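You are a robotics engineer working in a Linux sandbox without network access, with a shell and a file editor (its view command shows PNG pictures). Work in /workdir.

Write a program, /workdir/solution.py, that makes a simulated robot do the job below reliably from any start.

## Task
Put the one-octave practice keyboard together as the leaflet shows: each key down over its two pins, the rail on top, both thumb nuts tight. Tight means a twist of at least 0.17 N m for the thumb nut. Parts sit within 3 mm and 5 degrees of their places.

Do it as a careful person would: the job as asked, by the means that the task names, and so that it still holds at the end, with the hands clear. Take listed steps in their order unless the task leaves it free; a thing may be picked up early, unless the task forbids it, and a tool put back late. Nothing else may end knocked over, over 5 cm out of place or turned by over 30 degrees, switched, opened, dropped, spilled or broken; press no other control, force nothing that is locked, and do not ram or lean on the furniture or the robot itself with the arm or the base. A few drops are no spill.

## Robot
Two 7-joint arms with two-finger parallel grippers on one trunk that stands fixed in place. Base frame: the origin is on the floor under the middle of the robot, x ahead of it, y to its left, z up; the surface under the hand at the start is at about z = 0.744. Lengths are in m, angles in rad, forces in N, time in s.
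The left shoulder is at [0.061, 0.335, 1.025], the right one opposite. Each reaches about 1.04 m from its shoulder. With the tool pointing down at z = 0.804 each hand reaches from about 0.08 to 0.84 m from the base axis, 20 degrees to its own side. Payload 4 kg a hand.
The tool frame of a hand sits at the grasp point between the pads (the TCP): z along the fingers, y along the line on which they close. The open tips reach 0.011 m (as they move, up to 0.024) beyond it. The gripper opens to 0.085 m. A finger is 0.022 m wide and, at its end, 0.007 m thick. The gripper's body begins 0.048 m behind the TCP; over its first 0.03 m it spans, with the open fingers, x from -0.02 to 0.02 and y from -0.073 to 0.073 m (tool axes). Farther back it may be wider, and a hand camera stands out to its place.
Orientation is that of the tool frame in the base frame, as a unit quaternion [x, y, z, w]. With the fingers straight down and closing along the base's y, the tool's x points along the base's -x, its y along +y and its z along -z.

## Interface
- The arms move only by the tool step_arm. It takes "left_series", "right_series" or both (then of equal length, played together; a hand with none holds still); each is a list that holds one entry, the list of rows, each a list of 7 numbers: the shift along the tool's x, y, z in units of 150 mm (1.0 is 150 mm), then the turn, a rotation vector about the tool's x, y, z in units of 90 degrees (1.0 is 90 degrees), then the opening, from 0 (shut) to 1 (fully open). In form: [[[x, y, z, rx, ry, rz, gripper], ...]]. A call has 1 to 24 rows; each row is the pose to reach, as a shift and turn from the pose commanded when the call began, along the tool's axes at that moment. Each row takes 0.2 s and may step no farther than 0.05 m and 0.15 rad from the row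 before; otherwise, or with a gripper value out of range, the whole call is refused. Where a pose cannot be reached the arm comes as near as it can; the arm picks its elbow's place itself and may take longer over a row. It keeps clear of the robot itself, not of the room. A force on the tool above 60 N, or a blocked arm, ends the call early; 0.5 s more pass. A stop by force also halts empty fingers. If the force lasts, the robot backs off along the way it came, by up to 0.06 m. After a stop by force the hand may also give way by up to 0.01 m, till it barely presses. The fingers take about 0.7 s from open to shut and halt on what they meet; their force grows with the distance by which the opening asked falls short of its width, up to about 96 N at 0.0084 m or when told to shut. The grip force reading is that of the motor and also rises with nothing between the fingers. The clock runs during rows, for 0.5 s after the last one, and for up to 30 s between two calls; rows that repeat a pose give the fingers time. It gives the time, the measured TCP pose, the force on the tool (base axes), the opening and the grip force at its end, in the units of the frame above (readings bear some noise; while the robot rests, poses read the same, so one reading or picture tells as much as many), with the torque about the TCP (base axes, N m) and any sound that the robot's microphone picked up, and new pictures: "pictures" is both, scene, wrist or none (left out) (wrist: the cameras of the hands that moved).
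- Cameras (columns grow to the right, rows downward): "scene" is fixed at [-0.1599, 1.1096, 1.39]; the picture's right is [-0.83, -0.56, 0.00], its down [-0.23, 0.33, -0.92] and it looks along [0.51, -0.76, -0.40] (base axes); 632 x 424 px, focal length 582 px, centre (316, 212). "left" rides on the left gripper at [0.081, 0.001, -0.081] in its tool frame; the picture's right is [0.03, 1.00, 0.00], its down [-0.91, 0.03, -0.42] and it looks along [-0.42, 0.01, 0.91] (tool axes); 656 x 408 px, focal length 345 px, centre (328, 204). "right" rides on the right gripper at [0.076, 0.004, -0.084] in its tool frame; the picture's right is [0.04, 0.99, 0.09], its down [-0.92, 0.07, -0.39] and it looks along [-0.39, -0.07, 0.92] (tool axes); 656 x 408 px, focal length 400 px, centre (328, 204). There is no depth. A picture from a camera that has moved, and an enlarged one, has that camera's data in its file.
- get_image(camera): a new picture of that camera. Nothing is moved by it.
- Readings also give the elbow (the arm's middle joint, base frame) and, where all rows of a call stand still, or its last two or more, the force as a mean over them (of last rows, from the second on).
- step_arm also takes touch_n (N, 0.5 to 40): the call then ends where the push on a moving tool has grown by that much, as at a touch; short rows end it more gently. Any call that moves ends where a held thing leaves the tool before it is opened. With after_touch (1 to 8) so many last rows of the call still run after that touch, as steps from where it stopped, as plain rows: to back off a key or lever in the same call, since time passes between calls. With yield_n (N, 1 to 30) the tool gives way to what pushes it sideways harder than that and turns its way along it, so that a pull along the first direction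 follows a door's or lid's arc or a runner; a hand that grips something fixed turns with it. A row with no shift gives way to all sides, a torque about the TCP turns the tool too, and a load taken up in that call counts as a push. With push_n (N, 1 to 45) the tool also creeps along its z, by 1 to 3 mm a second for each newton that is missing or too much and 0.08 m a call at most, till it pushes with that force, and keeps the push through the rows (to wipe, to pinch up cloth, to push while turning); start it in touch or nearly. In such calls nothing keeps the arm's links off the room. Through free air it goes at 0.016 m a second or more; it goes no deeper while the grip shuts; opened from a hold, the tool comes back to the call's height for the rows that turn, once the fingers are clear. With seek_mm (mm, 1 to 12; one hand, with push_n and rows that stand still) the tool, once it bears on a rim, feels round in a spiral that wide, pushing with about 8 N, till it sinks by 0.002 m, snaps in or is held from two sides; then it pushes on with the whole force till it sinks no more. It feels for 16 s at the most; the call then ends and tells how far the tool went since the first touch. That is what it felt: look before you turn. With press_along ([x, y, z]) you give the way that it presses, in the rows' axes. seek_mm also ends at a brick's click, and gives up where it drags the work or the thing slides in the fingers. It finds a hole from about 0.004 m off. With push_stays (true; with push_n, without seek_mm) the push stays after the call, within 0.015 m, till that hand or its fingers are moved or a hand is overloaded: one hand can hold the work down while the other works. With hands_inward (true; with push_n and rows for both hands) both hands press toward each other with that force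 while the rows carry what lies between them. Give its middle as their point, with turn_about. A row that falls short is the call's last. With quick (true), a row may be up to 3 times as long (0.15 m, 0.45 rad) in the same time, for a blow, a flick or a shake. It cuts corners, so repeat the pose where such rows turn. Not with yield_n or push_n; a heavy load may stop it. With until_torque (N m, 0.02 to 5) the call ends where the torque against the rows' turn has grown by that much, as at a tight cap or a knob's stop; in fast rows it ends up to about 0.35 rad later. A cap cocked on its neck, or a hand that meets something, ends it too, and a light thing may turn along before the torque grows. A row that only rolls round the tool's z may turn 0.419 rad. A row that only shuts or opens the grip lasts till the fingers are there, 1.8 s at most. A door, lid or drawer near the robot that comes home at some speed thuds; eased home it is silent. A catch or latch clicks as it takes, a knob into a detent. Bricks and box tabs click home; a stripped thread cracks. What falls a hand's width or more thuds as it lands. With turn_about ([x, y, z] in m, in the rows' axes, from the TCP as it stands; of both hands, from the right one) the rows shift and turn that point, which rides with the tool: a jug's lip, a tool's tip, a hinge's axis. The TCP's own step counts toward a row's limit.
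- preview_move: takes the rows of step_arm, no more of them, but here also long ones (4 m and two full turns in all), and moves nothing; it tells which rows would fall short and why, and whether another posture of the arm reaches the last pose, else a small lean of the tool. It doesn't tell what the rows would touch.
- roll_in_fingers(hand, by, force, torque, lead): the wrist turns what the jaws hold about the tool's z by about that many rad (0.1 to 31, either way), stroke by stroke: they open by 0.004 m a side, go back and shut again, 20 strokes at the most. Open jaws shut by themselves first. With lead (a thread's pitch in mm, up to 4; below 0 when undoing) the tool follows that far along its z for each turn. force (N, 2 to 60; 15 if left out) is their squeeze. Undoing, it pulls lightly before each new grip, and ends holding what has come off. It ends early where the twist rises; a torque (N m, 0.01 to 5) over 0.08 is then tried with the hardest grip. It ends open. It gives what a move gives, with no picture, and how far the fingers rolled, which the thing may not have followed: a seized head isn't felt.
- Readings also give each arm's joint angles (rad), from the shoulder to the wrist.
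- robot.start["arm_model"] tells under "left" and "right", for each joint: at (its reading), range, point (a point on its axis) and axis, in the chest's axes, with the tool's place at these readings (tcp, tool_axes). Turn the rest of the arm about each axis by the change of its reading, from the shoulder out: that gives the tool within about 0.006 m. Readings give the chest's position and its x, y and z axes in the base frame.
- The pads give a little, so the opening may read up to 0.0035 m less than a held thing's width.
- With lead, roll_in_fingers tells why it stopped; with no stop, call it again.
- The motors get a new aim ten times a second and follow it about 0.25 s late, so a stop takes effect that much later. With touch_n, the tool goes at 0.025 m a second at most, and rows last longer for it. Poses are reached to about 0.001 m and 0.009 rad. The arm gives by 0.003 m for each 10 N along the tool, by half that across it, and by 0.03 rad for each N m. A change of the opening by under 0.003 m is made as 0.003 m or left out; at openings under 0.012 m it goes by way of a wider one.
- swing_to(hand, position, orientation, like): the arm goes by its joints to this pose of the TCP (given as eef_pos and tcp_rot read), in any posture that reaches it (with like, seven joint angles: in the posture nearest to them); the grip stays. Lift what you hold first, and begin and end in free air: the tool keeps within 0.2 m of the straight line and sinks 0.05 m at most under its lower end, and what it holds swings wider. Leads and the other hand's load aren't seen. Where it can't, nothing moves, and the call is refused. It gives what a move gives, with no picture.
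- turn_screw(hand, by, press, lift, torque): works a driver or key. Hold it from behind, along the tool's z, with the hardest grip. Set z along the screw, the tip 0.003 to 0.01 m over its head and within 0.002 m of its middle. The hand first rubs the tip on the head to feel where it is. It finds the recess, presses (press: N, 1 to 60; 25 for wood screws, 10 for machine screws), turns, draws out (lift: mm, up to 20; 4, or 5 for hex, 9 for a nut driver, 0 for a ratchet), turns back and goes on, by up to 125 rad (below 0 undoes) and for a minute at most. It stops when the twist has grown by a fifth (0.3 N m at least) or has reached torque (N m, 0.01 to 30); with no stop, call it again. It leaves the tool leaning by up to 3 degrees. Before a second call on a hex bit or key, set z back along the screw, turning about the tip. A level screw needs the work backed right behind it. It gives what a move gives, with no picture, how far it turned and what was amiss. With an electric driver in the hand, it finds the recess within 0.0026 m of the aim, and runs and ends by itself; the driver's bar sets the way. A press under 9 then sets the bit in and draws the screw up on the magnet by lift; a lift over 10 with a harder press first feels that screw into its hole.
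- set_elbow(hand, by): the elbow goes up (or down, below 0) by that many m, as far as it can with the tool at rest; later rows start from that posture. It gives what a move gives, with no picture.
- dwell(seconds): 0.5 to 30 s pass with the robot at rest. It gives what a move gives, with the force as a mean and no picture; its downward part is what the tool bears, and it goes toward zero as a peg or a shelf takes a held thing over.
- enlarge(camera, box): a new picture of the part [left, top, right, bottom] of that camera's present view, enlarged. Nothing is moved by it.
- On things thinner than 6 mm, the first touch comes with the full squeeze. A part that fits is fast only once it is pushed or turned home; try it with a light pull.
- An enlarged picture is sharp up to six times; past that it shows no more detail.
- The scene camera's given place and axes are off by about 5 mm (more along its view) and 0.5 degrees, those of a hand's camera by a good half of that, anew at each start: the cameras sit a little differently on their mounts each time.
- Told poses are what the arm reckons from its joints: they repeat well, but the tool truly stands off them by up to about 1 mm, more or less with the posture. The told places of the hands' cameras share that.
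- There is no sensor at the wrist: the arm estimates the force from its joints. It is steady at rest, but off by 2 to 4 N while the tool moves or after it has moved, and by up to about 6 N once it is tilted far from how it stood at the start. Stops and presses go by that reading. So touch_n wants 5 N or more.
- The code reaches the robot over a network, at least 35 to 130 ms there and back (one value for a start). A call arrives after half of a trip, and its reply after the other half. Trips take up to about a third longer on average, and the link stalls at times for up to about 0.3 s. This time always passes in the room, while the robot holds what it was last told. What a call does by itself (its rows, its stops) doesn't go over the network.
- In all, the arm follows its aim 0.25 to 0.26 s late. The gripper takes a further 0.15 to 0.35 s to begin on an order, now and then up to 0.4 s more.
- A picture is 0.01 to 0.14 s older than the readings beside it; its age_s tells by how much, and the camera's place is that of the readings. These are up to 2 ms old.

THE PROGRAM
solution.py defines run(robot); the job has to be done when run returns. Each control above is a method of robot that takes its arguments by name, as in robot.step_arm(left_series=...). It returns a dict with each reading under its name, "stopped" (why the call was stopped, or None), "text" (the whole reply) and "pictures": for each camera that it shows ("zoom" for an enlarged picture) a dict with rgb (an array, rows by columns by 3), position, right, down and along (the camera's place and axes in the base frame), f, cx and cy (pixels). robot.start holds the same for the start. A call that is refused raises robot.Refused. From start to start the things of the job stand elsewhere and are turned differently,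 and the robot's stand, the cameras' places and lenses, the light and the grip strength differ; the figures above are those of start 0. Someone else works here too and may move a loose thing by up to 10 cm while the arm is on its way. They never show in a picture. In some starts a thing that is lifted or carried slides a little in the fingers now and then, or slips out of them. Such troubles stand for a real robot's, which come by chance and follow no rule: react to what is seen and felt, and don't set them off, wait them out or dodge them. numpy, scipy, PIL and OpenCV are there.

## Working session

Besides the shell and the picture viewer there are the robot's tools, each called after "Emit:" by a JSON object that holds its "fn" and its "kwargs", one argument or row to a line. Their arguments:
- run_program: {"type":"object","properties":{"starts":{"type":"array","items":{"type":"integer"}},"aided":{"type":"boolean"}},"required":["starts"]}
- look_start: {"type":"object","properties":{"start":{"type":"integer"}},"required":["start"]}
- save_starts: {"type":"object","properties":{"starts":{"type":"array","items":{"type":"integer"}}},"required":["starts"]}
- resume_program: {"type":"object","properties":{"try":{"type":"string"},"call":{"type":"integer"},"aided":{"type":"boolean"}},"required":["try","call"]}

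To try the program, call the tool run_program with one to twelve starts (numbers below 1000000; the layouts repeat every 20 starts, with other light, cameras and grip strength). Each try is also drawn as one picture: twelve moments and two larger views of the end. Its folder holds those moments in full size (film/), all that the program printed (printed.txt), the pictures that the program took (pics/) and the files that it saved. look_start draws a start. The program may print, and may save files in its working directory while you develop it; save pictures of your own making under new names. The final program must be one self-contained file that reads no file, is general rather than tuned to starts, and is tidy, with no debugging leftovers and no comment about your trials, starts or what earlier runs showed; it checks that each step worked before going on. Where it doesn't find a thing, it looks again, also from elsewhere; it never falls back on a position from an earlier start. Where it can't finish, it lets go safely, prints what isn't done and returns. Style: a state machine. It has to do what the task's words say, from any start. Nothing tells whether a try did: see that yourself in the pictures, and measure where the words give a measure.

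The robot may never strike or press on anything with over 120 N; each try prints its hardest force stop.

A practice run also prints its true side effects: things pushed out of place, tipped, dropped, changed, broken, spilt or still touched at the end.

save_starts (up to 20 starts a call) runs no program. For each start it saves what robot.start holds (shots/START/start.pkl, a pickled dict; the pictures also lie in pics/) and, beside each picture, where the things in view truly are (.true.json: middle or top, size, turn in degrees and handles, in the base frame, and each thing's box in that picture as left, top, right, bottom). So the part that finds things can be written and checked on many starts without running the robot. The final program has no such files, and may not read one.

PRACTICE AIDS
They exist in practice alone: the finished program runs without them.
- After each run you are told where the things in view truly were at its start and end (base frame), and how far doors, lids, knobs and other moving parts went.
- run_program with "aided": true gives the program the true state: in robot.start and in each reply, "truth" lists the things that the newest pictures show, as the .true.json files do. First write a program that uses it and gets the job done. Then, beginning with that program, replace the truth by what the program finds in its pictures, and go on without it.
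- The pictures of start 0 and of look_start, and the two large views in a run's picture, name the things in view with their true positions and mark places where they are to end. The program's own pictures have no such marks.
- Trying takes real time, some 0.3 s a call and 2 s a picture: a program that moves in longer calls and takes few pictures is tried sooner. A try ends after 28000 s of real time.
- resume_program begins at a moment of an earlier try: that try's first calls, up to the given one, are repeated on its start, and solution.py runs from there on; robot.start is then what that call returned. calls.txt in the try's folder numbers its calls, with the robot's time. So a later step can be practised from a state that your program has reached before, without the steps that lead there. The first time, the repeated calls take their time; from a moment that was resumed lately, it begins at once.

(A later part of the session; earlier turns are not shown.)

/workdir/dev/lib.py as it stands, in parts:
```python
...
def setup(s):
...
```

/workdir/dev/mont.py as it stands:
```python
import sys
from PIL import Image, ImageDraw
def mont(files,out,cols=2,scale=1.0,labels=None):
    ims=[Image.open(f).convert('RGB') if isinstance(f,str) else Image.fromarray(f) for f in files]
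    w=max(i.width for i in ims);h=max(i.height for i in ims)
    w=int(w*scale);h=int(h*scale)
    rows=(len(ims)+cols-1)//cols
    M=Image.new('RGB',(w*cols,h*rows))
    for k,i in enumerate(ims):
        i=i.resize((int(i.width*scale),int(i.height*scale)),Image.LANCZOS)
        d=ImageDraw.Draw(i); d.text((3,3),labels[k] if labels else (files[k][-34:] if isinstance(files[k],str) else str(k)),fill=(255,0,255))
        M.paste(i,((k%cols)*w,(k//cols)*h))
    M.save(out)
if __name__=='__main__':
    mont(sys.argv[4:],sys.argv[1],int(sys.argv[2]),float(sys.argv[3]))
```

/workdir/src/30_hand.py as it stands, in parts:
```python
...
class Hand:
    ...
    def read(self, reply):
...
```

View /workdir/pics/a.png

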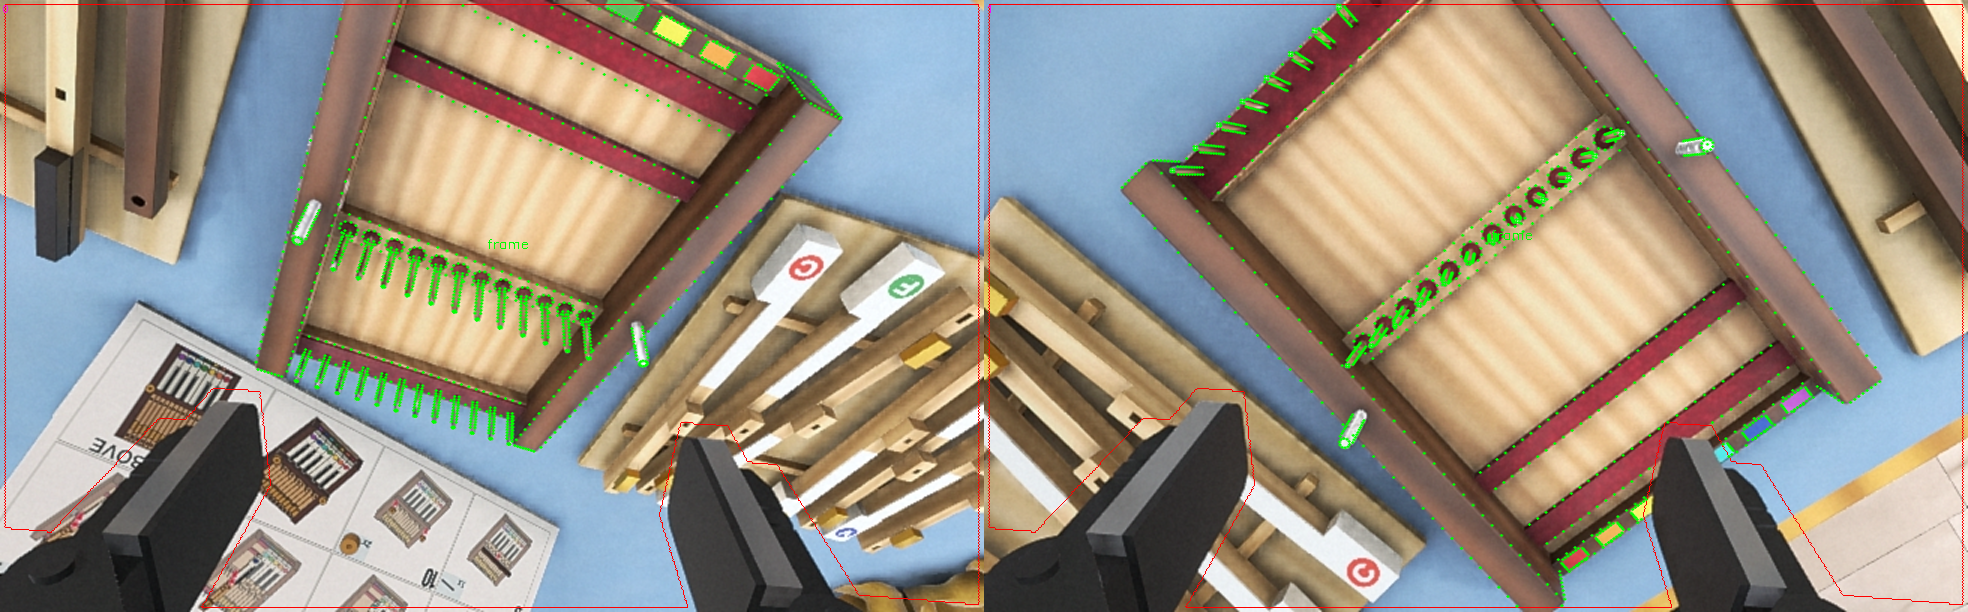

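```bash
cd /workdir && ls -la . src dev runs && cat src/00_head.py src/10_shapes.py
```

```text
.:
total 44
drwxr-xr-x  8 agent agent 4096 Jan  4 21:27 .
drwxr-xr-x 22 root  root  4096 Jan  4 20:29 ..
drwxr-xr-x  2 agent agent 4096 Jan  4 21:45 dev
drwxr-xr-x  2 agent agent 4096 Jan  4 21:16 pics
drwxr-xr-x 30 agent agent 4096 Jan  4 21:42 runs
drwxr-xr-x 37 agent agent 4096 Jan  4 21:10 shots
-rw-r--r--  1 agent agent 7574 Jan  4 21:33 solution.py
drwxr-xr-x  2 agent agent 4096 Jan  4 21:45 src
drwxr-xr-x  3 agent agent 4096 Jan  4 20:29 start0

dev:
total 80
drwxr-xr-x 2 agent agent  4096 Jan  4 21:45 .
drwxr-xr-x 8 agent agent  4096 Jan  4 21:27 ..
-rw-r--r-- 1 agent agent  2071 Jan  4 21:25 ba0.py
-rw-r--r-- 1 agent agent  3102 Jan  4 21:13 base0.py
-rw-r--r-- 1 agent agent 11386 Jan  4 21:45 cal.pkl
-rw-r--r-- 1 agent agent   200 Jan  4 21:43 data.py
-rw-r--r-- 1 agent agent 10090 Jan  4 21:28 fit0.pkl
-rw-r--r-- 1 agent agent  8717 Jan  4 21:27 fit0.py
-rw-r--r-- 1 agent agent   695 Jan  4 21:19 geo0.py
-rw-r--r-- 1 agent agent   648 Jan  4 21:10 lay.py
-rw-r--r-- 1 agent agent  1851 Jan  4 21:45 lib.py
-rw-r--r-- 1 agent agent   764 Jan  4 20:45 mont.py
-rw-r--r-- 1 agent agent  2013 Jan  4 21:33 survey_run.py
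-rw-r--r-- 1 agent agent   634 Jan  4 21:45 t_cal.py

runs:
total 120
drwxr-xr-x 30 agent agent 4096 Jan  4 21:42 .
drwxr-xr-x  8 agent agent 4096 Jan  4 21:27 ..
drwxr-xr-x  3 agent agent 4096 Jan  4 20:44 002_start1
drwxr-xr-x  4 agent agent 4096 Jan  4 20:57 003_start0
drwxr-xr-x  4 agent agent 4096 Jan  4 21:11 005_start0
drwxr-xr-x  4 agent agent 4096 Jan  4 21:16 006_start0
drwxr-xr-x  4 agent agent 4096 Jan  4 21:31 007_start0
drwxr-xr-x  4 agent agent 4096 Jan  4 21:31 007_start15
drwxr-xr-x  4 agent agent 4096 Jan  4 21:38 008_start0
drwxr-xr-x  4 agent agent 4096 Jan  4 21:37 008_start1
drwxr-xr-x  4 agent agent 4096 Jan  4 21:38 008_start10
drwxr-xr-x  4 agent agent 4096 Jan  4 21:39 008_start11
drwxr-xr-x  4 agent agent 4096 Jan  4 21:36 008_start2
drwxr-xr-x  4 agent agent 4096 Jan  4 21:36 008_start3
drwxr-xr-x  4 agent agent 4096 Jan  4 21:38 008_start4
drwxr-xr-x  4 agent agent 4096 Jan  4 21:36 008_start5
drwxr-xr-x  4 agent agent 4096 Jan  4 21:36 008_start6
drwxr-xr-x  4 agent agent 4096 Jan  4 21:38 008_start7
drwxr-xr-x  4 agent agent 4096 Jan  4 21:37 008_start8
drwxr-xr-x  4 agent agent 4096 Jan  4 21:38 008_start9
drwxr-xr-x  4 agent agent 4096 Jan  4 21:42 009_start12
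drwxr-xr-x  4 agent agent 4096 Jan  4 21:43 009_start13
drwxr-xr-x  4 agent agent 4096 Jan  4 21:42 009_start14
drwxr-xr-x  4 agent agent 4096 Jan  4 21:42 009_start15
drwxr-xr-x  4 agent agent 4096 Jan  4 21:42 009_start16
drwxr-xr-x  4 agent agent 4096 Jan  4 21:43 009_start17
drwxr-xr-x  4 agent agent 4096 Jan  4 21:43 009_start18
drwxr-xr-x  4 agent agent 4096 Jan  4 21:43 009_start19
drwxr-xr-x  4 agent agent 4096 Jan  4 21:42 009_start40
drwxr-xr-x  4 agent agent 4096 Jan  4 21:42 009_start42

src:
total 36
drwxr-xr-x 2 agent agent 4096 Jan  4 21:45 .
drwxr-xr-x 8 agent agent 4096 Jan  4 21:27 ..
-rw-r--r-- 1 agent agent 2103 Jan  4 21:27 00_head.py
-rw-r--r-- 1 agent agent 7852 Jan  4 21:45 10_shapes.py
-rw-r--r-- 1 agent agent 8433 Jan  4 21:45 20_view.py
-rw-r--r-- 1 agent agent 3458 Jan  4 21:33 30_hand.py
"""Assembles the one-octave practice keyboard: twelve keys, the rail and two thumb nuts.

The parts are found in the hand cameras' pictures by fitting their shapes to colours and edges. The
cameras are calibrated on the keyboard frame. A state machine then takes the parts in the leaflet's
order, measures each in the fingers, sets it on its pins or studs and checks that it sits there.
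"""
import itertools

import cv2
import numpy as np
from scipy import ndimage
from scipy.spatial.transform import Rotation

MM = 0.001
X, Y, Z = np.eye(3)


# ---------------------------------------------------------------------------------------- geometry

def unit(v):
    return v / np.maximum(np.linalg.norm(v, axis=-1, keepdims=True), 1e-12)


def turn(vector):
    """The rotation matrix of a rotation vector (or of an array of them)."""
    return Rotation.from_rotvec(vector).as_matrix()


def rotvec(matrix):
    return Rotation.from_matrix(matrix).as_rotvec()


def wrap(angle):
    return (angle + np.pi) % (2 * np.pi) - np.pi


def heading(v):
    return np.arctan2(v[1], v[0])


def mm(*values):
    return np.array(values, float) * MM


class Pose:
    """A rigid placement: the axes R and the origin p."""

    def __init__(self, R=None, p=(0, 0, 0)):
        self.R = np.eye(3) if R is None else np.array(R, float)
        self.p = np.array(p, float)

    def __call__(self, points):
        return points @ self.R.T + self.p

    def __matmul__(self, other):
        return Pose(self.R @ other.R, self(other.p))

    def inv(self):
        return Pose(self.R.T, -self.p @ self.R)

    def shifted(self, by):
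        return Pose(self.R, self.p + by)

    def turned(self, vector, about=None):
        about = self.p if about is None else about
        R = turn(vector)
        return Pose(R @ self.R, about + R @ (self.p - about))

    def minus(self, other):
        """The shift and the turn that lead from the other pose to this one."""
        return np.r_[self.p - other.p, rotvec(self.R @ other.R.T)]

    def plus(self, step):
        return Pose(turn(step[3:]) @ self.R, self.p + step[:3])


# ------------------------------------------------------------------------------------------- parts
# Sizes are in mm at scale 1. x runs from the front of the keyboard to its rear and is 0 at the
# balance pins, y runs to the left, z up from a part's underside.

WOOD, WHITE, BLACK, BROWN, BRASS, FELT, HOLE, TABLE = range(8)

HEAD_PITCH = 22.63
PIN_Y = np.r_[3.5 - (np.arange(5) + 0.5) * 3 / 5, 0.5 - (np.arange(7) + 0.5) * 4 / 7] * HEAD_PITCH
WHITE_SEATS = dict(C=0, D=2, E=4, F=5, G=7, A=9, B=11)
HEAD_Y = {note: (3 - k) * HEAD_PITCH - PIN_Y[seat] for k, (note, seat) in enumerate(WHITE_SEATS.items())}
WEIGHT_X = dict(C=82, D=82, E=82, F=82, G=82, A=82, B=82, black=82)
REAR_PIN_X, PIN_TOP, BED, CHEEK_TOP = 106.0, 57.0, 23.2, 42.0
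STUD_X, STUD_Y, STUD_TOP = -22.3, 90.8, 70.6
KEY_HALF, KEY_TOP, RAIL_TOP, NUT_RADIUS, NUT_TOP = 6.0, 15.1, 17.0, 11.7, 14.1


class Shape:
    """What a part looks like: points along its edges, spots on its faces, and solid boxes."""

    def __init__(self):
        self.edges, self.spots, self.boxes = [], [], []

    def edge(self, a, b, face, other_face, radius=0.0):
        a, b = np.array(a, float), np.array(b, float)
        count = int(np.ceil(1.3 * np.linalg.norm(b - a) ** 0.6))
        for t in np.arange(1, count + 1) / (count + 1):
            self.edges.append(np.r_[(a + (b - a) * t) * MM, unit(b - a), face, other_face, radius * MM])

    def outline(self, x, y, z, faces=(Z, Z, Z, Z), up=Z):
        corners = [(x[0], y[0], z), (x[1], y[0], z), (x[1], y[1], z), (x[0], y[1], z)]
        for k in range(4):
            self.edge(corners[k], corners[(k + 1) % 4], up, faces[k])

    def stripe(self, x, y, z):
        for at in x:
            self.edge((at, y[0], z), (at, y[1], z), Z, Z)

    def ring(self, x, y, z, radius, count, up=Z, solid=False):
        for angle in np.arange(count) * 2 * np.pi / count:
            out = np.array([np.cos(angle), np.sin(angle), 0])
            self.edges.append(np.r_[mm(x, y, z) + out * radius * MM, np.cross(Z, out), up, out if solid else up, 0])

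    def rod(self, x, y, z, radius):
        for side in (-radius, radius):
            self.edge((x, y, z[0]), (x, y, z[1]), Z, -Z, side)

    def paint(self, material, xs, ys, zs, face=Z):
        for point in itertools.product(*map(np.atleast_1d, (xs, ys, zs))):
            self.spots.append(np.r_[mm(*point), face, material])

    def coat(self, material, xs, y, z):
        """Spots along the middle of the four long faces of a box."""
        for side, k in ((-1, 0), (1, 1)):
            self.paint(material, xs, y[k], np.mean(z), Y * side)
            self.paint(material, xs, np.mean(y), z[k], Z * side)

    def solid(self, x, y, z):
        self.boxes.append(np.transpose([x, y, z]) * MM)

    def box(self, x, y, z):
        self.solid(x, y, z)
        self.outline(x, y, z[1], (-Y, X, Y, -X))
        if z[0] == 0:
            self.outline(x, y, 0, (-Y, X, Y, -X), -Z)
        for i, j in itertools.product((0, 1), repeat=2):
            self.edge((x[i], y[j], z[0]), (x[i], y[j], z[1]), X * (2 * i - 1), Y * (2 * j - 1))

    def slot(self, x, half, top):
        for z, up in ((top, Z), (0, -Z)):
            self.outline((x - half, x + half), (-2.05, 2.05), z, (up,) * 4, up)
            self.paint(HOLE, x, 0, z, up)

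    def done(self):
        self.edges, self.spots, self.boxes = map(np.array, (self.edges, self.spots, self.boxes))
        return self


def key_shape(name):
    shape = Shape()
    width, height = (-KEY_HALF, KEY_HALF), (0, KEY_TOP)
    weight = WEIGHT_X[name]
    shape.box((weight - 11.3, weight + 11.3), (-5.2, 5.2), (KEY_TOP - 0.5, 22.5))
    shape.coat(BRASS, weight + np.array([-7, 0, 7]), (-5.2, 5.2), (KEY_TOP, 22.5))
    shape.coat(WOOD, [-24, -18, 18, 30, 42, 54], width, height)
    shape.slot(REAR_PIN_X, 4.0, KEY_TOP)
    if name == "black":
        shape.box((-32.4, 115.3), width, height)
        shape.box((-104, -31.9), width, height)
        shape.solid((-100, -31.9), (-4.8, 4.8), (KEY_TOP - 0.5, 26.6))
        shape.outline((-99.1, -31.9), (-4.8, 4.8), 26.6, (-Y, X, Y, -X))
        shape.coat(BLACK, np.linspace(-96, -35, 7), width, (0, 26.6))
        shape.slot(0, 2.7, KEY_TOP)
    else:
        y = HEAD_Y[name]
        shape.box((-106.3, 115.3), width, height)
        shape.box((-148.9, -105.8), (y - 10.7, y + 10.7), height)
        shape.box((-12.5, 12.5), width, (KEY_TOP - 0.5, 24.7))
        shape.stripe([-29.8], width, KEY_TOP)
        shape.ring(-135.7, y, KEY_TOP, 7.0, 12)
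        shape.coat(WHITE, [-146, -124, -117, -110], (y - 10.7, y + 10.7), height)
        shape.paint(WHITE, np.linspace(-96, -33, 6), 0, KEY_TOP)
        shape.slot(0, 2.7, 24.7)
    return shape.done()


def rail_shape():
    shape = Shape()
    shape.box((-100.1, 100.1), (-7.1, 7.1), (0, RAIL_TOP))
    shape.coat(BROWN, np.r_[-97, np.linspace(-80, 80, 9), 97], (-7.1, 7.1), (0, RAIL_TOP))
    for x, (z, up) in itertools.product((-STUD_Y, STUD_Y), ((0, -Z), (RAIL_TOP, Z))):
        shape.ring(x, 0, z, 3.4, 12, up)
        shape.paint(HOLE, x, 0, z, up)
    return shape.done()


def nut_shape():
    shape = Shape()
    shape.solid((-10, 10), (-5.8, 5.8), (0, NUT_TOP))
    shape.solid((-5.8, 5.8), (-10, 10), (0, NUT_TOP))
    shape.rod(0, 0, (0, NUT_TOP), NUT_RADIUS)
    for z, up in ((0, -Z), (NUT_TOP, Z)):
        shape.ring(0, 0, z, NUT_RADIUS, 25, up, solid=True)
        shape.ring(0, 0, z, 3.3, 12, up)
        shape.paint(HOLE, 0, 0, z, up)
        shape.paint(BRASS, [-5.6, 5.6], [-5.6, 5.6], z, up)
    for angle in np.arange(6) * np.pi / 3:
        out = np.array([np.cos(angle), np.sin(angle), 0])
        shape.paint(BRASS, *out[:2] * NUT_RADIUS, NUT_TOP / 2, out)
    return shape.done()


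def frame_shape():
    shape = Shape()
    inside, across = (-80.4, 80.4), np.linspace(-66, 66, 5)
    shape.solid((-160, 119), (-81, 81), (0, 16))
    for side in (-1, 1):
        shape.box((-159.8, 118.5), sorted((80.4 * side, 99.7 * side)), (0, CHEEK_TOP))
        shape.paint(BROWN, np.linspace(-150, 110, 7), 90 * side, CHEEK_TOP)
        shape.rod(STUD_X, STUD_Y * side, (CHEEK_TOP, STUD_TOP - 1), 2.9)
        shape.ring(STUD_X, STUD_Y * side, STUD_TOP, 2.1, 10)
    for x, z in (((-142.2, -127.8), 18.8), ((-100.5, -88.5), 19.6), ((95.3, 115.3), 22.9)):
        shape.stripe(x, inside, z)
        shape.paint(FELT, x[0] + 6, across, z)
    shape.stripe((-8.4, 8.4), inside, 21.9)
    shape.stripe((-160, -150.8), inside, 22.9)
    shape.paint(WOOD, [-114, -75, -35, 35, 75], across[::2], 16)
    for y in PIN_Y:
        shape.ring(0, y, 23.4, 4.9, 10)
        for x, top in ((0, PIN_TOP), (REAR_PIN_X, 51.1)):
            shape.rod(x, y, (BED, top - 2), 1.55)
            shape.ring(x, y, top, 0.75, 4)
    for y in np.arange(-3, 4) * HEAD_PITCH:
        shape.outline((-159.5, -152.3), (y - 6.9, y + 6.9), 22.9)
    return shape.done()


SHAPES = {name: key_shape(name) for name in WEIGHT_X}
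SHAPES.update(rail=rail_shape(), nut=nut_shape(), frame=frame_shape())


class Part:
    """A shape at a place. All parts share the scale that is measured on the frame."""

    def __init__(self, name, pose, scale):
        self.name, self.pose, self.scale = name, pose, scale
        self.shape = SHAPES[name]

    def at(self, pose):
        return Part(self.name, pose, self.scale)

    def point(self, x, y, z):
        return self.pose(mm(x, y, z) * self.scale)

    def hides(self, points, eye):
        """Which of the points lie behind this part as seen from the eye."""
        back = self.pose.inv()
        start = back(points)[:, None] / self.scale
        way = back(eye) / self.scale - start + 1e-12
        near = (self.shape.boxes[:, 0] + 0.2 * MM - start) / way
        far = (self.shape.boxes[:, 1] - 0.2 * MM - start) / way
        return (np.maximum(np.minimum(near, far).max(2), 0) < np.maximum(near, far).min(2)).any(1)
```

```bash
cd /workdir && cat src/20_view.py src/30_hand.py
```

```text
# ---------------------------------------------------------------------------------------- pictures

def fingertip(gap):
    """How far the fingertips reach beyond the TCP at this opening."""
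    return 0.024 - 0.013 * ((gap - 0.01) / 0.075) ** 2


def finger_boxes(gap):
    """Pads, finger backs and links as boxes (low corner, high corner) in the tool frame."""
    boxes = np.array([[(-11, 0, -40), (11, 7.5, 0)], [(-8, 7, -45), (8, 15, -7)],
                      [(-15, 0, -70), (15, 33, -42)], [(-20, 0, -130), (20, 58, -68)]]) * MM
    boxes += [0, gap / 2, fingertip(gap)]
    return np.concatenate([boxes, np.sort(boxes * [1, -1, 1], axis=1)])


def sample(image, pixels, how=cv2.INTER_LINEAR):
    """The image's values at an array of pixel positions."""
    flat = pixels.reshape(-1, 2).astype(np.float32)
    grid = np.resize(flat, (len(flat) // 512 + 1, 512, 2))
    values = cv2.remap(image, grid, None, how, borderMode=cv2.BORDER_REPLICATE)
    return values.reshape(-1, *image.shape[2:])[:len(flat)].reshape(pixels.shape[:-1] + image.shape[2:])


def told_pose(picture):
    axes = np.transpose([picture["right"], picture["down"], picture["along"]])
    return Pose(Rotation.from_matrix(axes).as_matrix(), picture["position"])


class Camera:
    """A hand camera: its told place on the tool, how it truly sits against that, and its colour cast."""

    def __init__(self, mount):
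        self.mount, self.error, self.cast = mount, Pose(), np.zeros(3)


class View:
    """One picture of a hand camera."""

    def __init__(self, picture, camera, gap):
        self.camera, self.gap, self.told = camera, gap, told_pose(picture)
        self.f, self.centre = picture["f"], np.array([picture["cx"], picture["cy"]]) - 0.5
        self.image = cv2.GaussianBlur(np.float32(picture["rgb"]), (0, 0), 0.7)
        self.level = np.percentile(self.image.mean(2), 75)
        self.place()

    def place(self, nudge=np.zeros(6)):
        """Sets the camera's pose from its calibration, and masks the fingers and the border."""
        self.pose = (self.told @ self.camera.error).plus(nudge)
        self.tool = self.pose @ (self.camera.mount @ self.camera.error).inv()
        self.free = np.zeros(self.image.shape[:2], np.uint8)
        self.free[3:-3, 3:-3] = 1
        for box in finger_boxes(self.gap):
            corners = np.array(list(itertools.product(*(box + [[-0.7 * MM], [0.7 * MM]]).T)))
            pixels = self.project(self.tool(corners))[0]
            cv2.fillConvexPoly(self.free, cv2.convexHull(np.int32(pixels)), 0)

    def project(self, points):
        local = (points - self.pose.p) @ self.pose.R
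        depth = np.maximum(local[..., 2], 0.005)
        return local[..., :2] * (self.f / depth)[..., None] + self.centre, depth

    def rays(self, pixels):
        flat = (pixels - self.centre) / self.f
        return np.concatenate([flat, np.ones_like(flat[..., :1])], axis=-1) @ self.pose.R.T

    def on_level(self, pixels, z):
        rays = self.rays(pixels)
        return self.pose.p + rays * (z - self.pose.p[2]) / np.minimum(rays[..., 2:], -0.05)

    def shows(self, points, parts=()):
        seen = sample(self.free, self.project(points)[0], cv2.INTER_NEAREST) > 0
        for part in parts:
            seen[seen] = ~part.hides(points[seen], self.pose.p)
        return seen


def visible_edges(part, view, others=()):
    """The part's edge points that the view shows, and the edges' directions there."""
    points, along, face, other_face, radius = np.split(part.shape.edges, [3, 6, 9, 12], axis=1)
    sight = unit(part.pose.inv()(view.pose.p) / part.scale - points)
    facing = np.maximum((sight * face).sum(1), (sight * other_face).sum(1)) > 0.1
    points = part.pose((points + radius * unit(np.cross(along, sight))) * part.scale)[facing]
    seen = view.shows(points, [part, *others])
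    return points[seen], along[facing][seen] @ part.pose.R.T


def match_edges(part, view, reach, others=()):
    """Looks for the part's edges within reach of where they should show.

    Gives the edge points, how their offsets change as they move (pixels per m), their offsets
    (pixels) and weights, which are 0 where no edge shows.
    """
    points, along = visible_edges(part, view, others)
    if not len(points):
        return points, points, np.zeros(0), np.zeros(0)
    pixels, depth = view.project(points)
    tangent = unit(view.project(points + along * 1e-4)[0] - pixels)
    normal = tangent[:, ::-1] * [1, -1]
    slope = np.c_[normal * view.f, -((pixels - view.centre) * normal).sum(1)] @ view.pose.R.T / depth[:, None]
    span = np.clip(reach * view.f / depth, 1.2, 30)
    steps = np.arange(-int(2.5 * span.max()) - 2, int(2.5 * span.max()) + 3) / 2
    line = pixels[:, None] + steps[:, None] * normal[:, None]
    profile = sum(sample(view.image, line + k * tangent[:, None], cv2.INTER_CUBIC) for k in (-0.7, 0.7)) / 2
    contrast = np.linalg.norm(profile[:, 2:] - profile[:, :-2], axis=2) / view.level
    before, here, after, steps = contrast[:, :-2], contrast[:, 1:-1], contrast[:, 2:], steps[2:-2]
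    peak = (here > before) & (here >= after) & (here > 0.035) & (sample(view.free, line[:, 2:-2]) > 0)
    merit = peak * np.sqrt(here) * np.exp(-(steps / span[:, None]) ** 2)
    best = np.arange(len(points)), merit.argmax(1)
    offset = steps[best[1]] + 0.25 * (before - after)[best] / np.minimum((before - 2 * here + after)[best], -1e-6)
    weight = peak[best] * np.minimum(here[best] / 0.15, 1) / (np.maximum(span / 3, 0.5) ** 2 + offset ** 2)
    return points, slope, np.where(peak[best], offset, 99.0), weight


def fit(part, views, reaches, leeway, others=(), guess=None):
    """The part moved so that its edges lie on those in the views.

    The reaches (mm) narrow from round to round; leeway tells how far it may shift (mm) and turn
    (mrad) from the guess, along and about the base axes.
    """
    guess, stiffness = guess or part.pose, mm(*leeway) ** -2
    for reach in mm(*reaches):
        normal, pull = np.diag(stiffness), stiffness * guess.minus(part.pose)
        for view in views:
            points, slope, offset, weight = match_edges(part, view, reach, others)
            rows = np.c_[slope, np.cross(points - part.pose.p, slope)]
            normal += rows.T @ (rows * weight[:, None]) / 4
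            pull += rows.T @ (weight * offset) / 4
        part = part.at(part.pose.plus(np.linalg.solve(normal, pull)))
    return part


def support(part, views, others=()):
    """The share of the part's visible edge points that lie on an edge in the views."""
    hits = []
    for view in views:
        _, slope, offset, _ = match_edges(part, view, 0.7 * MM, others)
        hits.extend(np.abs(offset) < np.maximum(0.8, 0.45 * MM * np.linalg.norm(slope, axis=1)))
    return np.sum(hits) / (len(hits) + 10)


def calibrate(frame, views):
    """Fits the frame's pose and scale together with how the cameras truly sit on the hands."""
    cameras = list(dict.fromkeys(view.camera for view in views))
    leeway = [(50, 50, 50, 1, 1, 200)] + [(4, 4, 4, 6, 6, 6)] * len(cameras) + [(0.4,) * 3 + (0.8,) * 3] * len(views)
    stiffness = np.r_[mm(*np.ravel(leeway)), 0.03] ** -2
    total = np.zeros(len(stiffness))
    for reach in mm(9, 9, 7, 7, 5, 5, 4, 3, 3, 2, 2, 1.5, 1, 1, 1):
        normal, pull = np.diag(stiffness), -stiffness * total
        for k, view in enumerate(views):
            points, slope, offset, weight = match_edges(frame, view, reach)
            arm, lever = points - frame.pose.p, np.cross(points - view.pose.p, slope)
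            rows = np.zeros((len(points), len(leeway), 6))
            rows[:, 0] = np.c_[slope, np.cross(arm, slope)]
            rows[:, 1 + cameras.index(view.camera)] = -np.c_[slope @ view.pose.R, lever @ view.pose.R]
            rows[:, 1 + len(cameras) + k] = -np.c_[slope, lever]
            rows = np.c_[rows.reshape(len(points), 6 * len(leeway)), (slope * arm).sum(1)]
            normal += rows.T @ (rows * weight[:, None]) / 10
            pull += rows.T @ (weight * offset) / 10
        step = np.linalg.solve(normal, pull)
        total += step
        frame = Part("frame", frame.pose.plus(step[:6]), frame.scale * (1 + step[-1]))
        sums = total[6:-1].reshape(-1, 6)
        for camera, error in zip(cameras, sums):
            camera.error = Pose().plus(error)
        for view, nudge in zip(views, sums[len(cameras):]):
            view.place(nudge)
    return frame


# ------------------------------------------------------------------------------------------- hands

def facing_down(yaw, pitch=0.0):
    """Tool axes with the fingers down and the camera toward the heading; pitch raises its view."""
    return turn(Z * yaw) @ turn(Y * pitch) @ np.diag([1.0, -1.0, -1.0])


class Hand:
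    """One arm with its gripper and camera."""

    def __init__(self, robot, name):
        self.robot, self.name = robot, name
        self.side = 1 if name == "left" else -1
        self.shoulder = np.add(robot.start["arm_model"][name]["point"][1], robot.start["chest position"])
        self.read(robot.start)
        self.opening = self.gap

    def read(self, reply):
        self.reply = reply
        self.pose = Pose(Rotation.from_quat(reply[self.name + "_tcp_rot"]).as_matrix(),
                         reply[self.name + "_eef_pos"])
        self.force = np.array(reply[self.name + "_contact_force"])
        self.gap = reply[self.name + "_finger_gap"]
        self.joints = np.array(reply[self.name + "_joint angles"])
        return reply

    def reaches(self, pose, stretch=0.715):
        """Whether the arm gets there with its elbow up and bent."""
        span = pose.p - 0.31 * pose.R[:, 2] - self.shoulder
        length = np.linalg.norm(span)
        if not 0.27 < length < stretch:
            return False
        along = span / length
        bend = np.arccos((0.314 ** 2 + length ** 2 - 0.421 ** 2) / (2 * 0.314 * length))
        forearm = along * np.cos(bend) - unit(Z - along * along[2]) * np.sin(bend)
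        return forearm @ pose.R[:, 2] > np.cos(1.95)

    def play(self, poses, **options):
        """Runs through the poses in one call."""
        back = self.pose.inv()
        steps = [back @ pose for pose in poses]
        grip = np.clip(self.opening / 0.085, 0, 1)
        rows = [np.r_[s.p / 0.15, rotvec(s.R) / (np.pi / 2), grip].tolist() for s in steps]
        return self.read(self.robot.step_arm(**{self.name + "_series": [rows]}, **options))

    def line(self, goal, stride):
        """Poses along the straight way to the goal, turning the way round that the wrist allows."""
        start = self.pose
        q = Rotation.from_matrix(goal.R @ start.R.T).as_quat()
        spin = wrap(2 * np.arctan2(q[2], q[3]))
        swept = wrap(heading(goal.p - self.shoulder) - heading(start.p - self.shoulder))
        roll = self.joints[6] - self.side * (spin - swept)
        if abs(spin) > 0.6 and abs(roll) > np.pi:
            spin += self.side * np.copysign(2 * np.pi, roll)
        tilt = rotvec(turn(-Z * spin) @ goal.R @ start.R.T)
        count = int(max(np.linalg.norm(goal.p - start.p) / stride,
                        (abs(spin) + np.linalg.norm(tilt)) / 0.13)) + 1
        return [Pose(turn(Z * spin * t) @ turn(tilt * t) @ start.R, start.p + (goal.p - start.p) * t)
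                for t in np.arange(1, count + 1) / count]

    def move(self, goal, stride=0.035, **options):
        poses = self.line(goal, stride)
        for k in range(0, len(poses), 24):
            self.play(poses[k:k + 24], **options)
            miss = self.pose.minus(poses[k:k + 24][-1])
            if self.reply["stopped"] or np.linalg.norm(miss[:3]) > 0.005 or np.linalg.norm(miss[3:]) > 0.018:
                print("SHORT", self.name, np.round(goal.p, 3), np.round(miss, 3), [l for l in self.reply["text"].split("\n") if "reach" in l or "stop" in l])
                return False
        return True
```

```bash
cd /workdir && cat dev/lib.py dev/data.py dev/survey_run.py dev/t_cal.py
```

```text
import glob,sys,os,pickle,time
os.environ.setdefault('OPENBLAS_NUM_THREADS','1')
sys.path.insert(0,'/workdir/dev')
for _f in sorted(glob.glob('/workdir/src/*.py')): exec(compile(open(_f).read(),_f,'exec'))
from data import *
from mont import mont
np.set_printoptions(precision=2,suppress=True,linewidth=170)
def setup(s):
    d=load(s);st=d['start'];cams={}
    for n in('left','right'):
        cams[n]=Camera(Pose(Rotation.from_quat(st[n+'_tcp_rot']).as_matrix(),st[n+'_eef_pos']).inv()@told_pose(st['pictures'][n]))
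    V=[]
    for v in d['views']:
        w=View(v['pic'],cams[v['hand']],v['gap']);w.tag=v['tag'];w.hand=v['hand'];w.rgb=v['pic']['rgb'];V.append(w)
    T=[]
    for t in d['truth']:
        if not any(u['name']==t['name'] and np.linalg.norm(np.subtract(u['centre'],t['centre']))<.006 for u in T):T.append(t)
    return V,cams,T
def true_frame(T):
    t=[t for t in T if t['name']=='keyboard frame'][0];R=turn(Z*np.radians(t['yaw']+90));k=t['size'][1]/.280
    return Part('frame',Pose(R,np.array([*t['centre'][:2],t['foot_top_z'][0]])+R@mm(20.7,0,0)*k),k)
def draw(view,parts,k=2,mask=False,box=None):
    im=cv2.resize(view.rgb,None,fx=k,fy=k,interpolation=cv2.INTER_CUBIC)
    if mask:
        c,_=cv2.findContours(cv2.resize(view.free,None,fx=k,fy=k),cv2.RETR_LIST,cv2.CHAIN_APPROX_SIMPLE);cv2.drawContours(im,c,-1,(255,0,0),1)
    for i,p in enumerate(parts):
        col=[(0,255,0),(255,0,255),(0,255,255),(255,0,0)][i%4]
        for u in view.project(visible_edges(p,view,parts)[0])[0]: cv2.circle(im,tuple(int(x) for x in ((u+.5)*k-.5)*16),int(8+4*k),col,-1,cv2.LINE_AA,4)
        u=view.project(p.pose.p)[0]*k
        if abs(u).max()<5000:cv2.putText(im,p.name,(int(u[0])+12,int(u[1])),0,.45,col,1)
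    if box is not None: im=np.ascontiguousarray(im[int(box[1]*k):int(box[3]*k),int(box[0]*k):int(box[2]*k)])
    return im
import glob,pickle
FILES={int(f.split('start')[1].split('/')[0]):f for f in glob.glob('/workdir/runs/00[89]_start*/out.pkl')}
def load(s): return pickle.load(open(FILES[s],'rb'))
STARTS=sorted(FILES)
import pickle
def run(robot):
    H={n:Hand(robot,n) for n in ('left','right')}
    out={'start':{k:v for k,v in robot.start.items()}, 'views':[]}
    truth={}
    def note(r):
        for t in r.get('truth',[]): truth[(t['name'],tuple(t['centre']))]=t
    note(robot.start)
    fr=[t for t in truth.values() if t['name']=='keyboard frame'][0]
    psi=np.radians(fr['yaw']+90);F=Pose(turn(Z*psi),[*fr['centre'][:2],fr['foot_top_z'][0]+0.025])
    def mount(n):
        c=robot.start['pictures'][n];return Hand(robot,n).pose.inv()@Pose(np.array([c['right'],c['down'],c['along']]).T,c['position'])
    def look(h,tag,target,dist,yaw,pitch):
        R=facing_down(yaw,pitch);m=mount(h.name)
        g=Pose(R,target-R@m(unit(np.array([0,-0.1,1]))*dist))
        ax=unit(np.cross(target-h.shoulder,Z))
        for k in range(15):
            if h.reaches(g,0.69):break
            g=g.turned(ax*0.05,target)
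        h.move(g)
        r=h.play([h.pose]*2,pictures='wrist');note(r)
        if h.name not in r['pictures']: print('nopic');r=robot.get_image(camera=h.name);note(r)
        out['views'].append(dict(tag=tag,hand=h.name,gap=h.gap,pic=r['pictures'][h.name],tool=(h.pose.R,h.pose.p)))
        log.append(f'{h.name} {tag} {h.joints}')
    def park(h): h.move(Pose(facing_down(0),[0.36,0.55*h.side,1.08]))
    log=[]
    for h in H.values():
        h.move(Pose(h.pose.R,[*h.pose.p[:2],1.08]));park(h)
    for h in H.values():
        look(h,'find',np.array([0.5,0.07,0.765]),0.42,0,-0.3)
        a=heading(F.p-h.shoulder)
        look(h,'cal',F.p,0.32,a-2.0*h.side,0.35)
        look(h,'cal',F(mm(20,0,0)),0.27,a,-0.2)
        look(h,'cal',F.p,0.32,a+2.0*h.side,0.35)
        for y in (140,300,460): look(h,'survey',F(mm(0,y*h.side,0)),0.37,psi,-0.3)
        look(h,'extra',F(mm(120,330*h.side,0)),0.37,psi,-0.3)
        if h.side<0:
            look(h,'leaf',F(mm(270,0,100)),0.36,psi+np.pi-0.3,0.6)
        park(h)
    out['truth']=list(truth.values());out['log']=log
    pickle.dump(out,open('out.pkl','wb'))
exec(open('dev/lib.py').read())
out={}
for s in STARTS:
    V,cams,T=setup(s);f0=true_frame(T);t=time.time()
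    cv=[v for v in V if v.tag in('find','cal')]
    f=calibrate(Part('frame',f0.pose.plus(np.r_[mm(3,-3,5),0,0,.02]),1.0),cv)
    print(s,f.pose.minus(f0.pose)*1000,round(f.scale/f0.scale,4),np.array([support(f,[v]) for v in cv]),[c.error.minus(Pose())*1000 for c in cams.values()][0].round(1),round(time.time()-t,1))
    out[s]=((f.pose.R,f.pose.p,f.scale),{n:(c.error.R,c.error.p) for n,c in cams.items()})
    if s==9: mont([draw(v,[f],1.5,True) for v in cv[1:3]],'pics/a.png',2)
pickle.dump(out,open('dev/cal.pkl','wb'))
```

```bash
cd /workdir && cat dev/mont.py && python -c "
exec(open('dev/lib.py').read())
V,cams,T=setup(2)
print([(v.tag,v.hand) for v in V])
mont([v.rgb for v in V if v.tag!='leaf'][:16],'pics/a.png',4)
for t in T: print(t)
" | cut -c1-260
```

```text
import sys
from PIL import Image, ImageDraw
def mont(files,out,cols=2,scale=1.0,labels=None):
    ims=[Image.open(f).convert('RGB') if isinstance(f,str) else Image.fromarray(f) for f in files]
    w=max(i.width for i in ims);h=max(i.height for i in ims)
    w=int(w*scale);h=int(h*scale)
    rows=(len(ims)+cols-1)//cols
    M=Image.new('RGB',(w*cols,h*rows))
    for k,i in enumerate(ims):
        i=i.resize((int(i.width*scale),int(i.height*scale)),Image.LANCZOS)
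        d=ImageDraw.Draw(i); d.text((3,3),labels[k] if labels else (files[k][-34:] if isinstance(files[k],str) else str(k)),fill=(255,0,255))
        M.paste(i,((k%cols)*w,(k//cols)*h))
    M.save(out)
if __name__=='__main__':
    mont(sys.argv[4:],sys.argv[1],int(sys.argv[2]),float(sys.argv[3]))
[('find', 'left'), ('cal', 'left'), ('cal', 'left'), ('cal', 'left'), ('survey', 'left'), ('survey', 'left'), ('survey', 'left'), ('extra', 'left'), ('find', 'right'), ('cal', 'right'), ('cal', 'right'), ('cal', 'right'), ('survey', 'right'), ('survey', 'right
{'name': 'keyboard frame', 'centre': [0.521, 0.029, 0.781], 'size': [0.202, 0.281, 0.072], 'yaw': -88.0, 'tilt': 0, 'foot_top_z': [0.746, 0.817]}
{'name': 'white key', 'centre': [0.554, 0.519, 0.758], 'size': [0.022, 0.266, 0.025], 'yaw': 99.0, 'tilt': 0, 'foot_top_z': [0.746, 0.771]}
{'name': 'white key', 'centre': [0.433, 0.273, 0.774], 'size': [0.022, 0.266, 0.025], 'yaw': 94.0, 'tilt': 0, 'foot_top_z': [0.761, 0.786]}
{'name': 'white key', 'centre': [0.477, 0.193, 0.774], 'size': [0.022, 0.266, 0.025], 'yaw': -85.0, 'tilt': 0, 'foot_top_z': [0.761, 0.786]}
{'name': 'white key', 'centre': [0.467, 0.229, 0.774], 'size': [0.022, 0.266, 0.025], 'yaw': -92.0, 'tilt': 0, 'foot_top_z': [0.761, 0.786]}
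{'name': 'white key', 'centre': [0.466, 0.369, 0.774], 'size': [0.022, 0.266, 0.025], 'yaw': -86.0, 'tilt': 0, 'foot_top_z': [0.761, 0.786]}
{'name': 'white key', 'centre': [0.466, 0.408, 0.774], 'size': [0.022, 0.266, 0.025], 'yaw': -89.0, 'tilt': 0, 'foot_top_z': [0.761, 0.786]}
{'name': 'white key', 'centre': [0.467, 0.322, 0.774], 'size': [0.022, 0.266, 0.025], 'yaw': -92.0, 'tilt': 0, 'foot_top_z': [0.761, 0.786]}
{'name': 'black key', 'centre': [0.465, -0.099, 0.754], 'size': [0.012, 0.22, 0.027], 'yaw': 97.0, 'tilt': 108, 'foot_top_z': [0.744, 0.765]}
{'name': 'black key', 'centre': [0.503, -0.177, 0.775], 'size': [0.012, 0.22, 0.027], 'yaw': 97.0, 'tilt': 0, 'foot_top_z': [0.761, 0.788]}
{'name': 'black key', 'centre': [0.519, -0.354, 0.775], 'size': [0.012, 0.22, 0.027], 'yaw': -75.0, 'tilt': 0, 'foot_top_z': [0.761, 0.788]}
{'name': 'black key', 'centre': [0.509, -0.253, 0.775], 'size': [0.012, 0.22, 0.027], 'yaw': -85.0, 'tilt': 0, 'foot_top_z': [0.761, 0.788]}
{'name': 'black key', 'centre': [0.517, -0.313, 0.775], 'size': [0.012, 0.22, 0.027], 'yaw': 100.0, 'tilt': 0, 'foot_top_z': [0.761, 0.788]}
{'name': 'key rail', 'centre': [0.526, -0.208, 0.768], 'size': [0.202, 0.014, 0.017], 'yaw': 9.0, 'tilt': 3, 'foot_top_z': [0.753, 0.783]}
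{'name': 'thumb nut', 'centre': [0.377, -0.416, 0.761], 'size': [0.024, 0.024, 0.014], 'yaw': 14.0, 'tilt': 0, 'foot_top_z': [0.753, 0.768]}
{'name': 'thumb nut', 'centre': [0.632, -0.385, 0.761], 'size': [0.024, 0.024, 0.014], 'yaw': 160.0, 'tilt': 0, 'foot_top_z': [0.753, 0.768]}
{'name': 'white key board', 'centre': [0.467, 0.319, 0.753], 'size': [0.309, 0.28, 0.015], 'yaw': -89.0, 'tilt': 0, 'foot_top_z': [0.746, 0.761]}
{'name': 'leaflet', 'centre': [0.821, 0.048, 0.878], 'size': [0.42, 0.193, 0.265], 'yaw': -95.0, 'tilt': 0, 'foot_top_z': [0.746, 1.011]}
{'name': 'black key board', 'centre': [0.492, -0.267, 0.753], 'size': [0.309, 0.28, 0.015], 'yaw': -83.0, 'tilt': 0, 'foot_top_z': [0.746, 0.761]}
```

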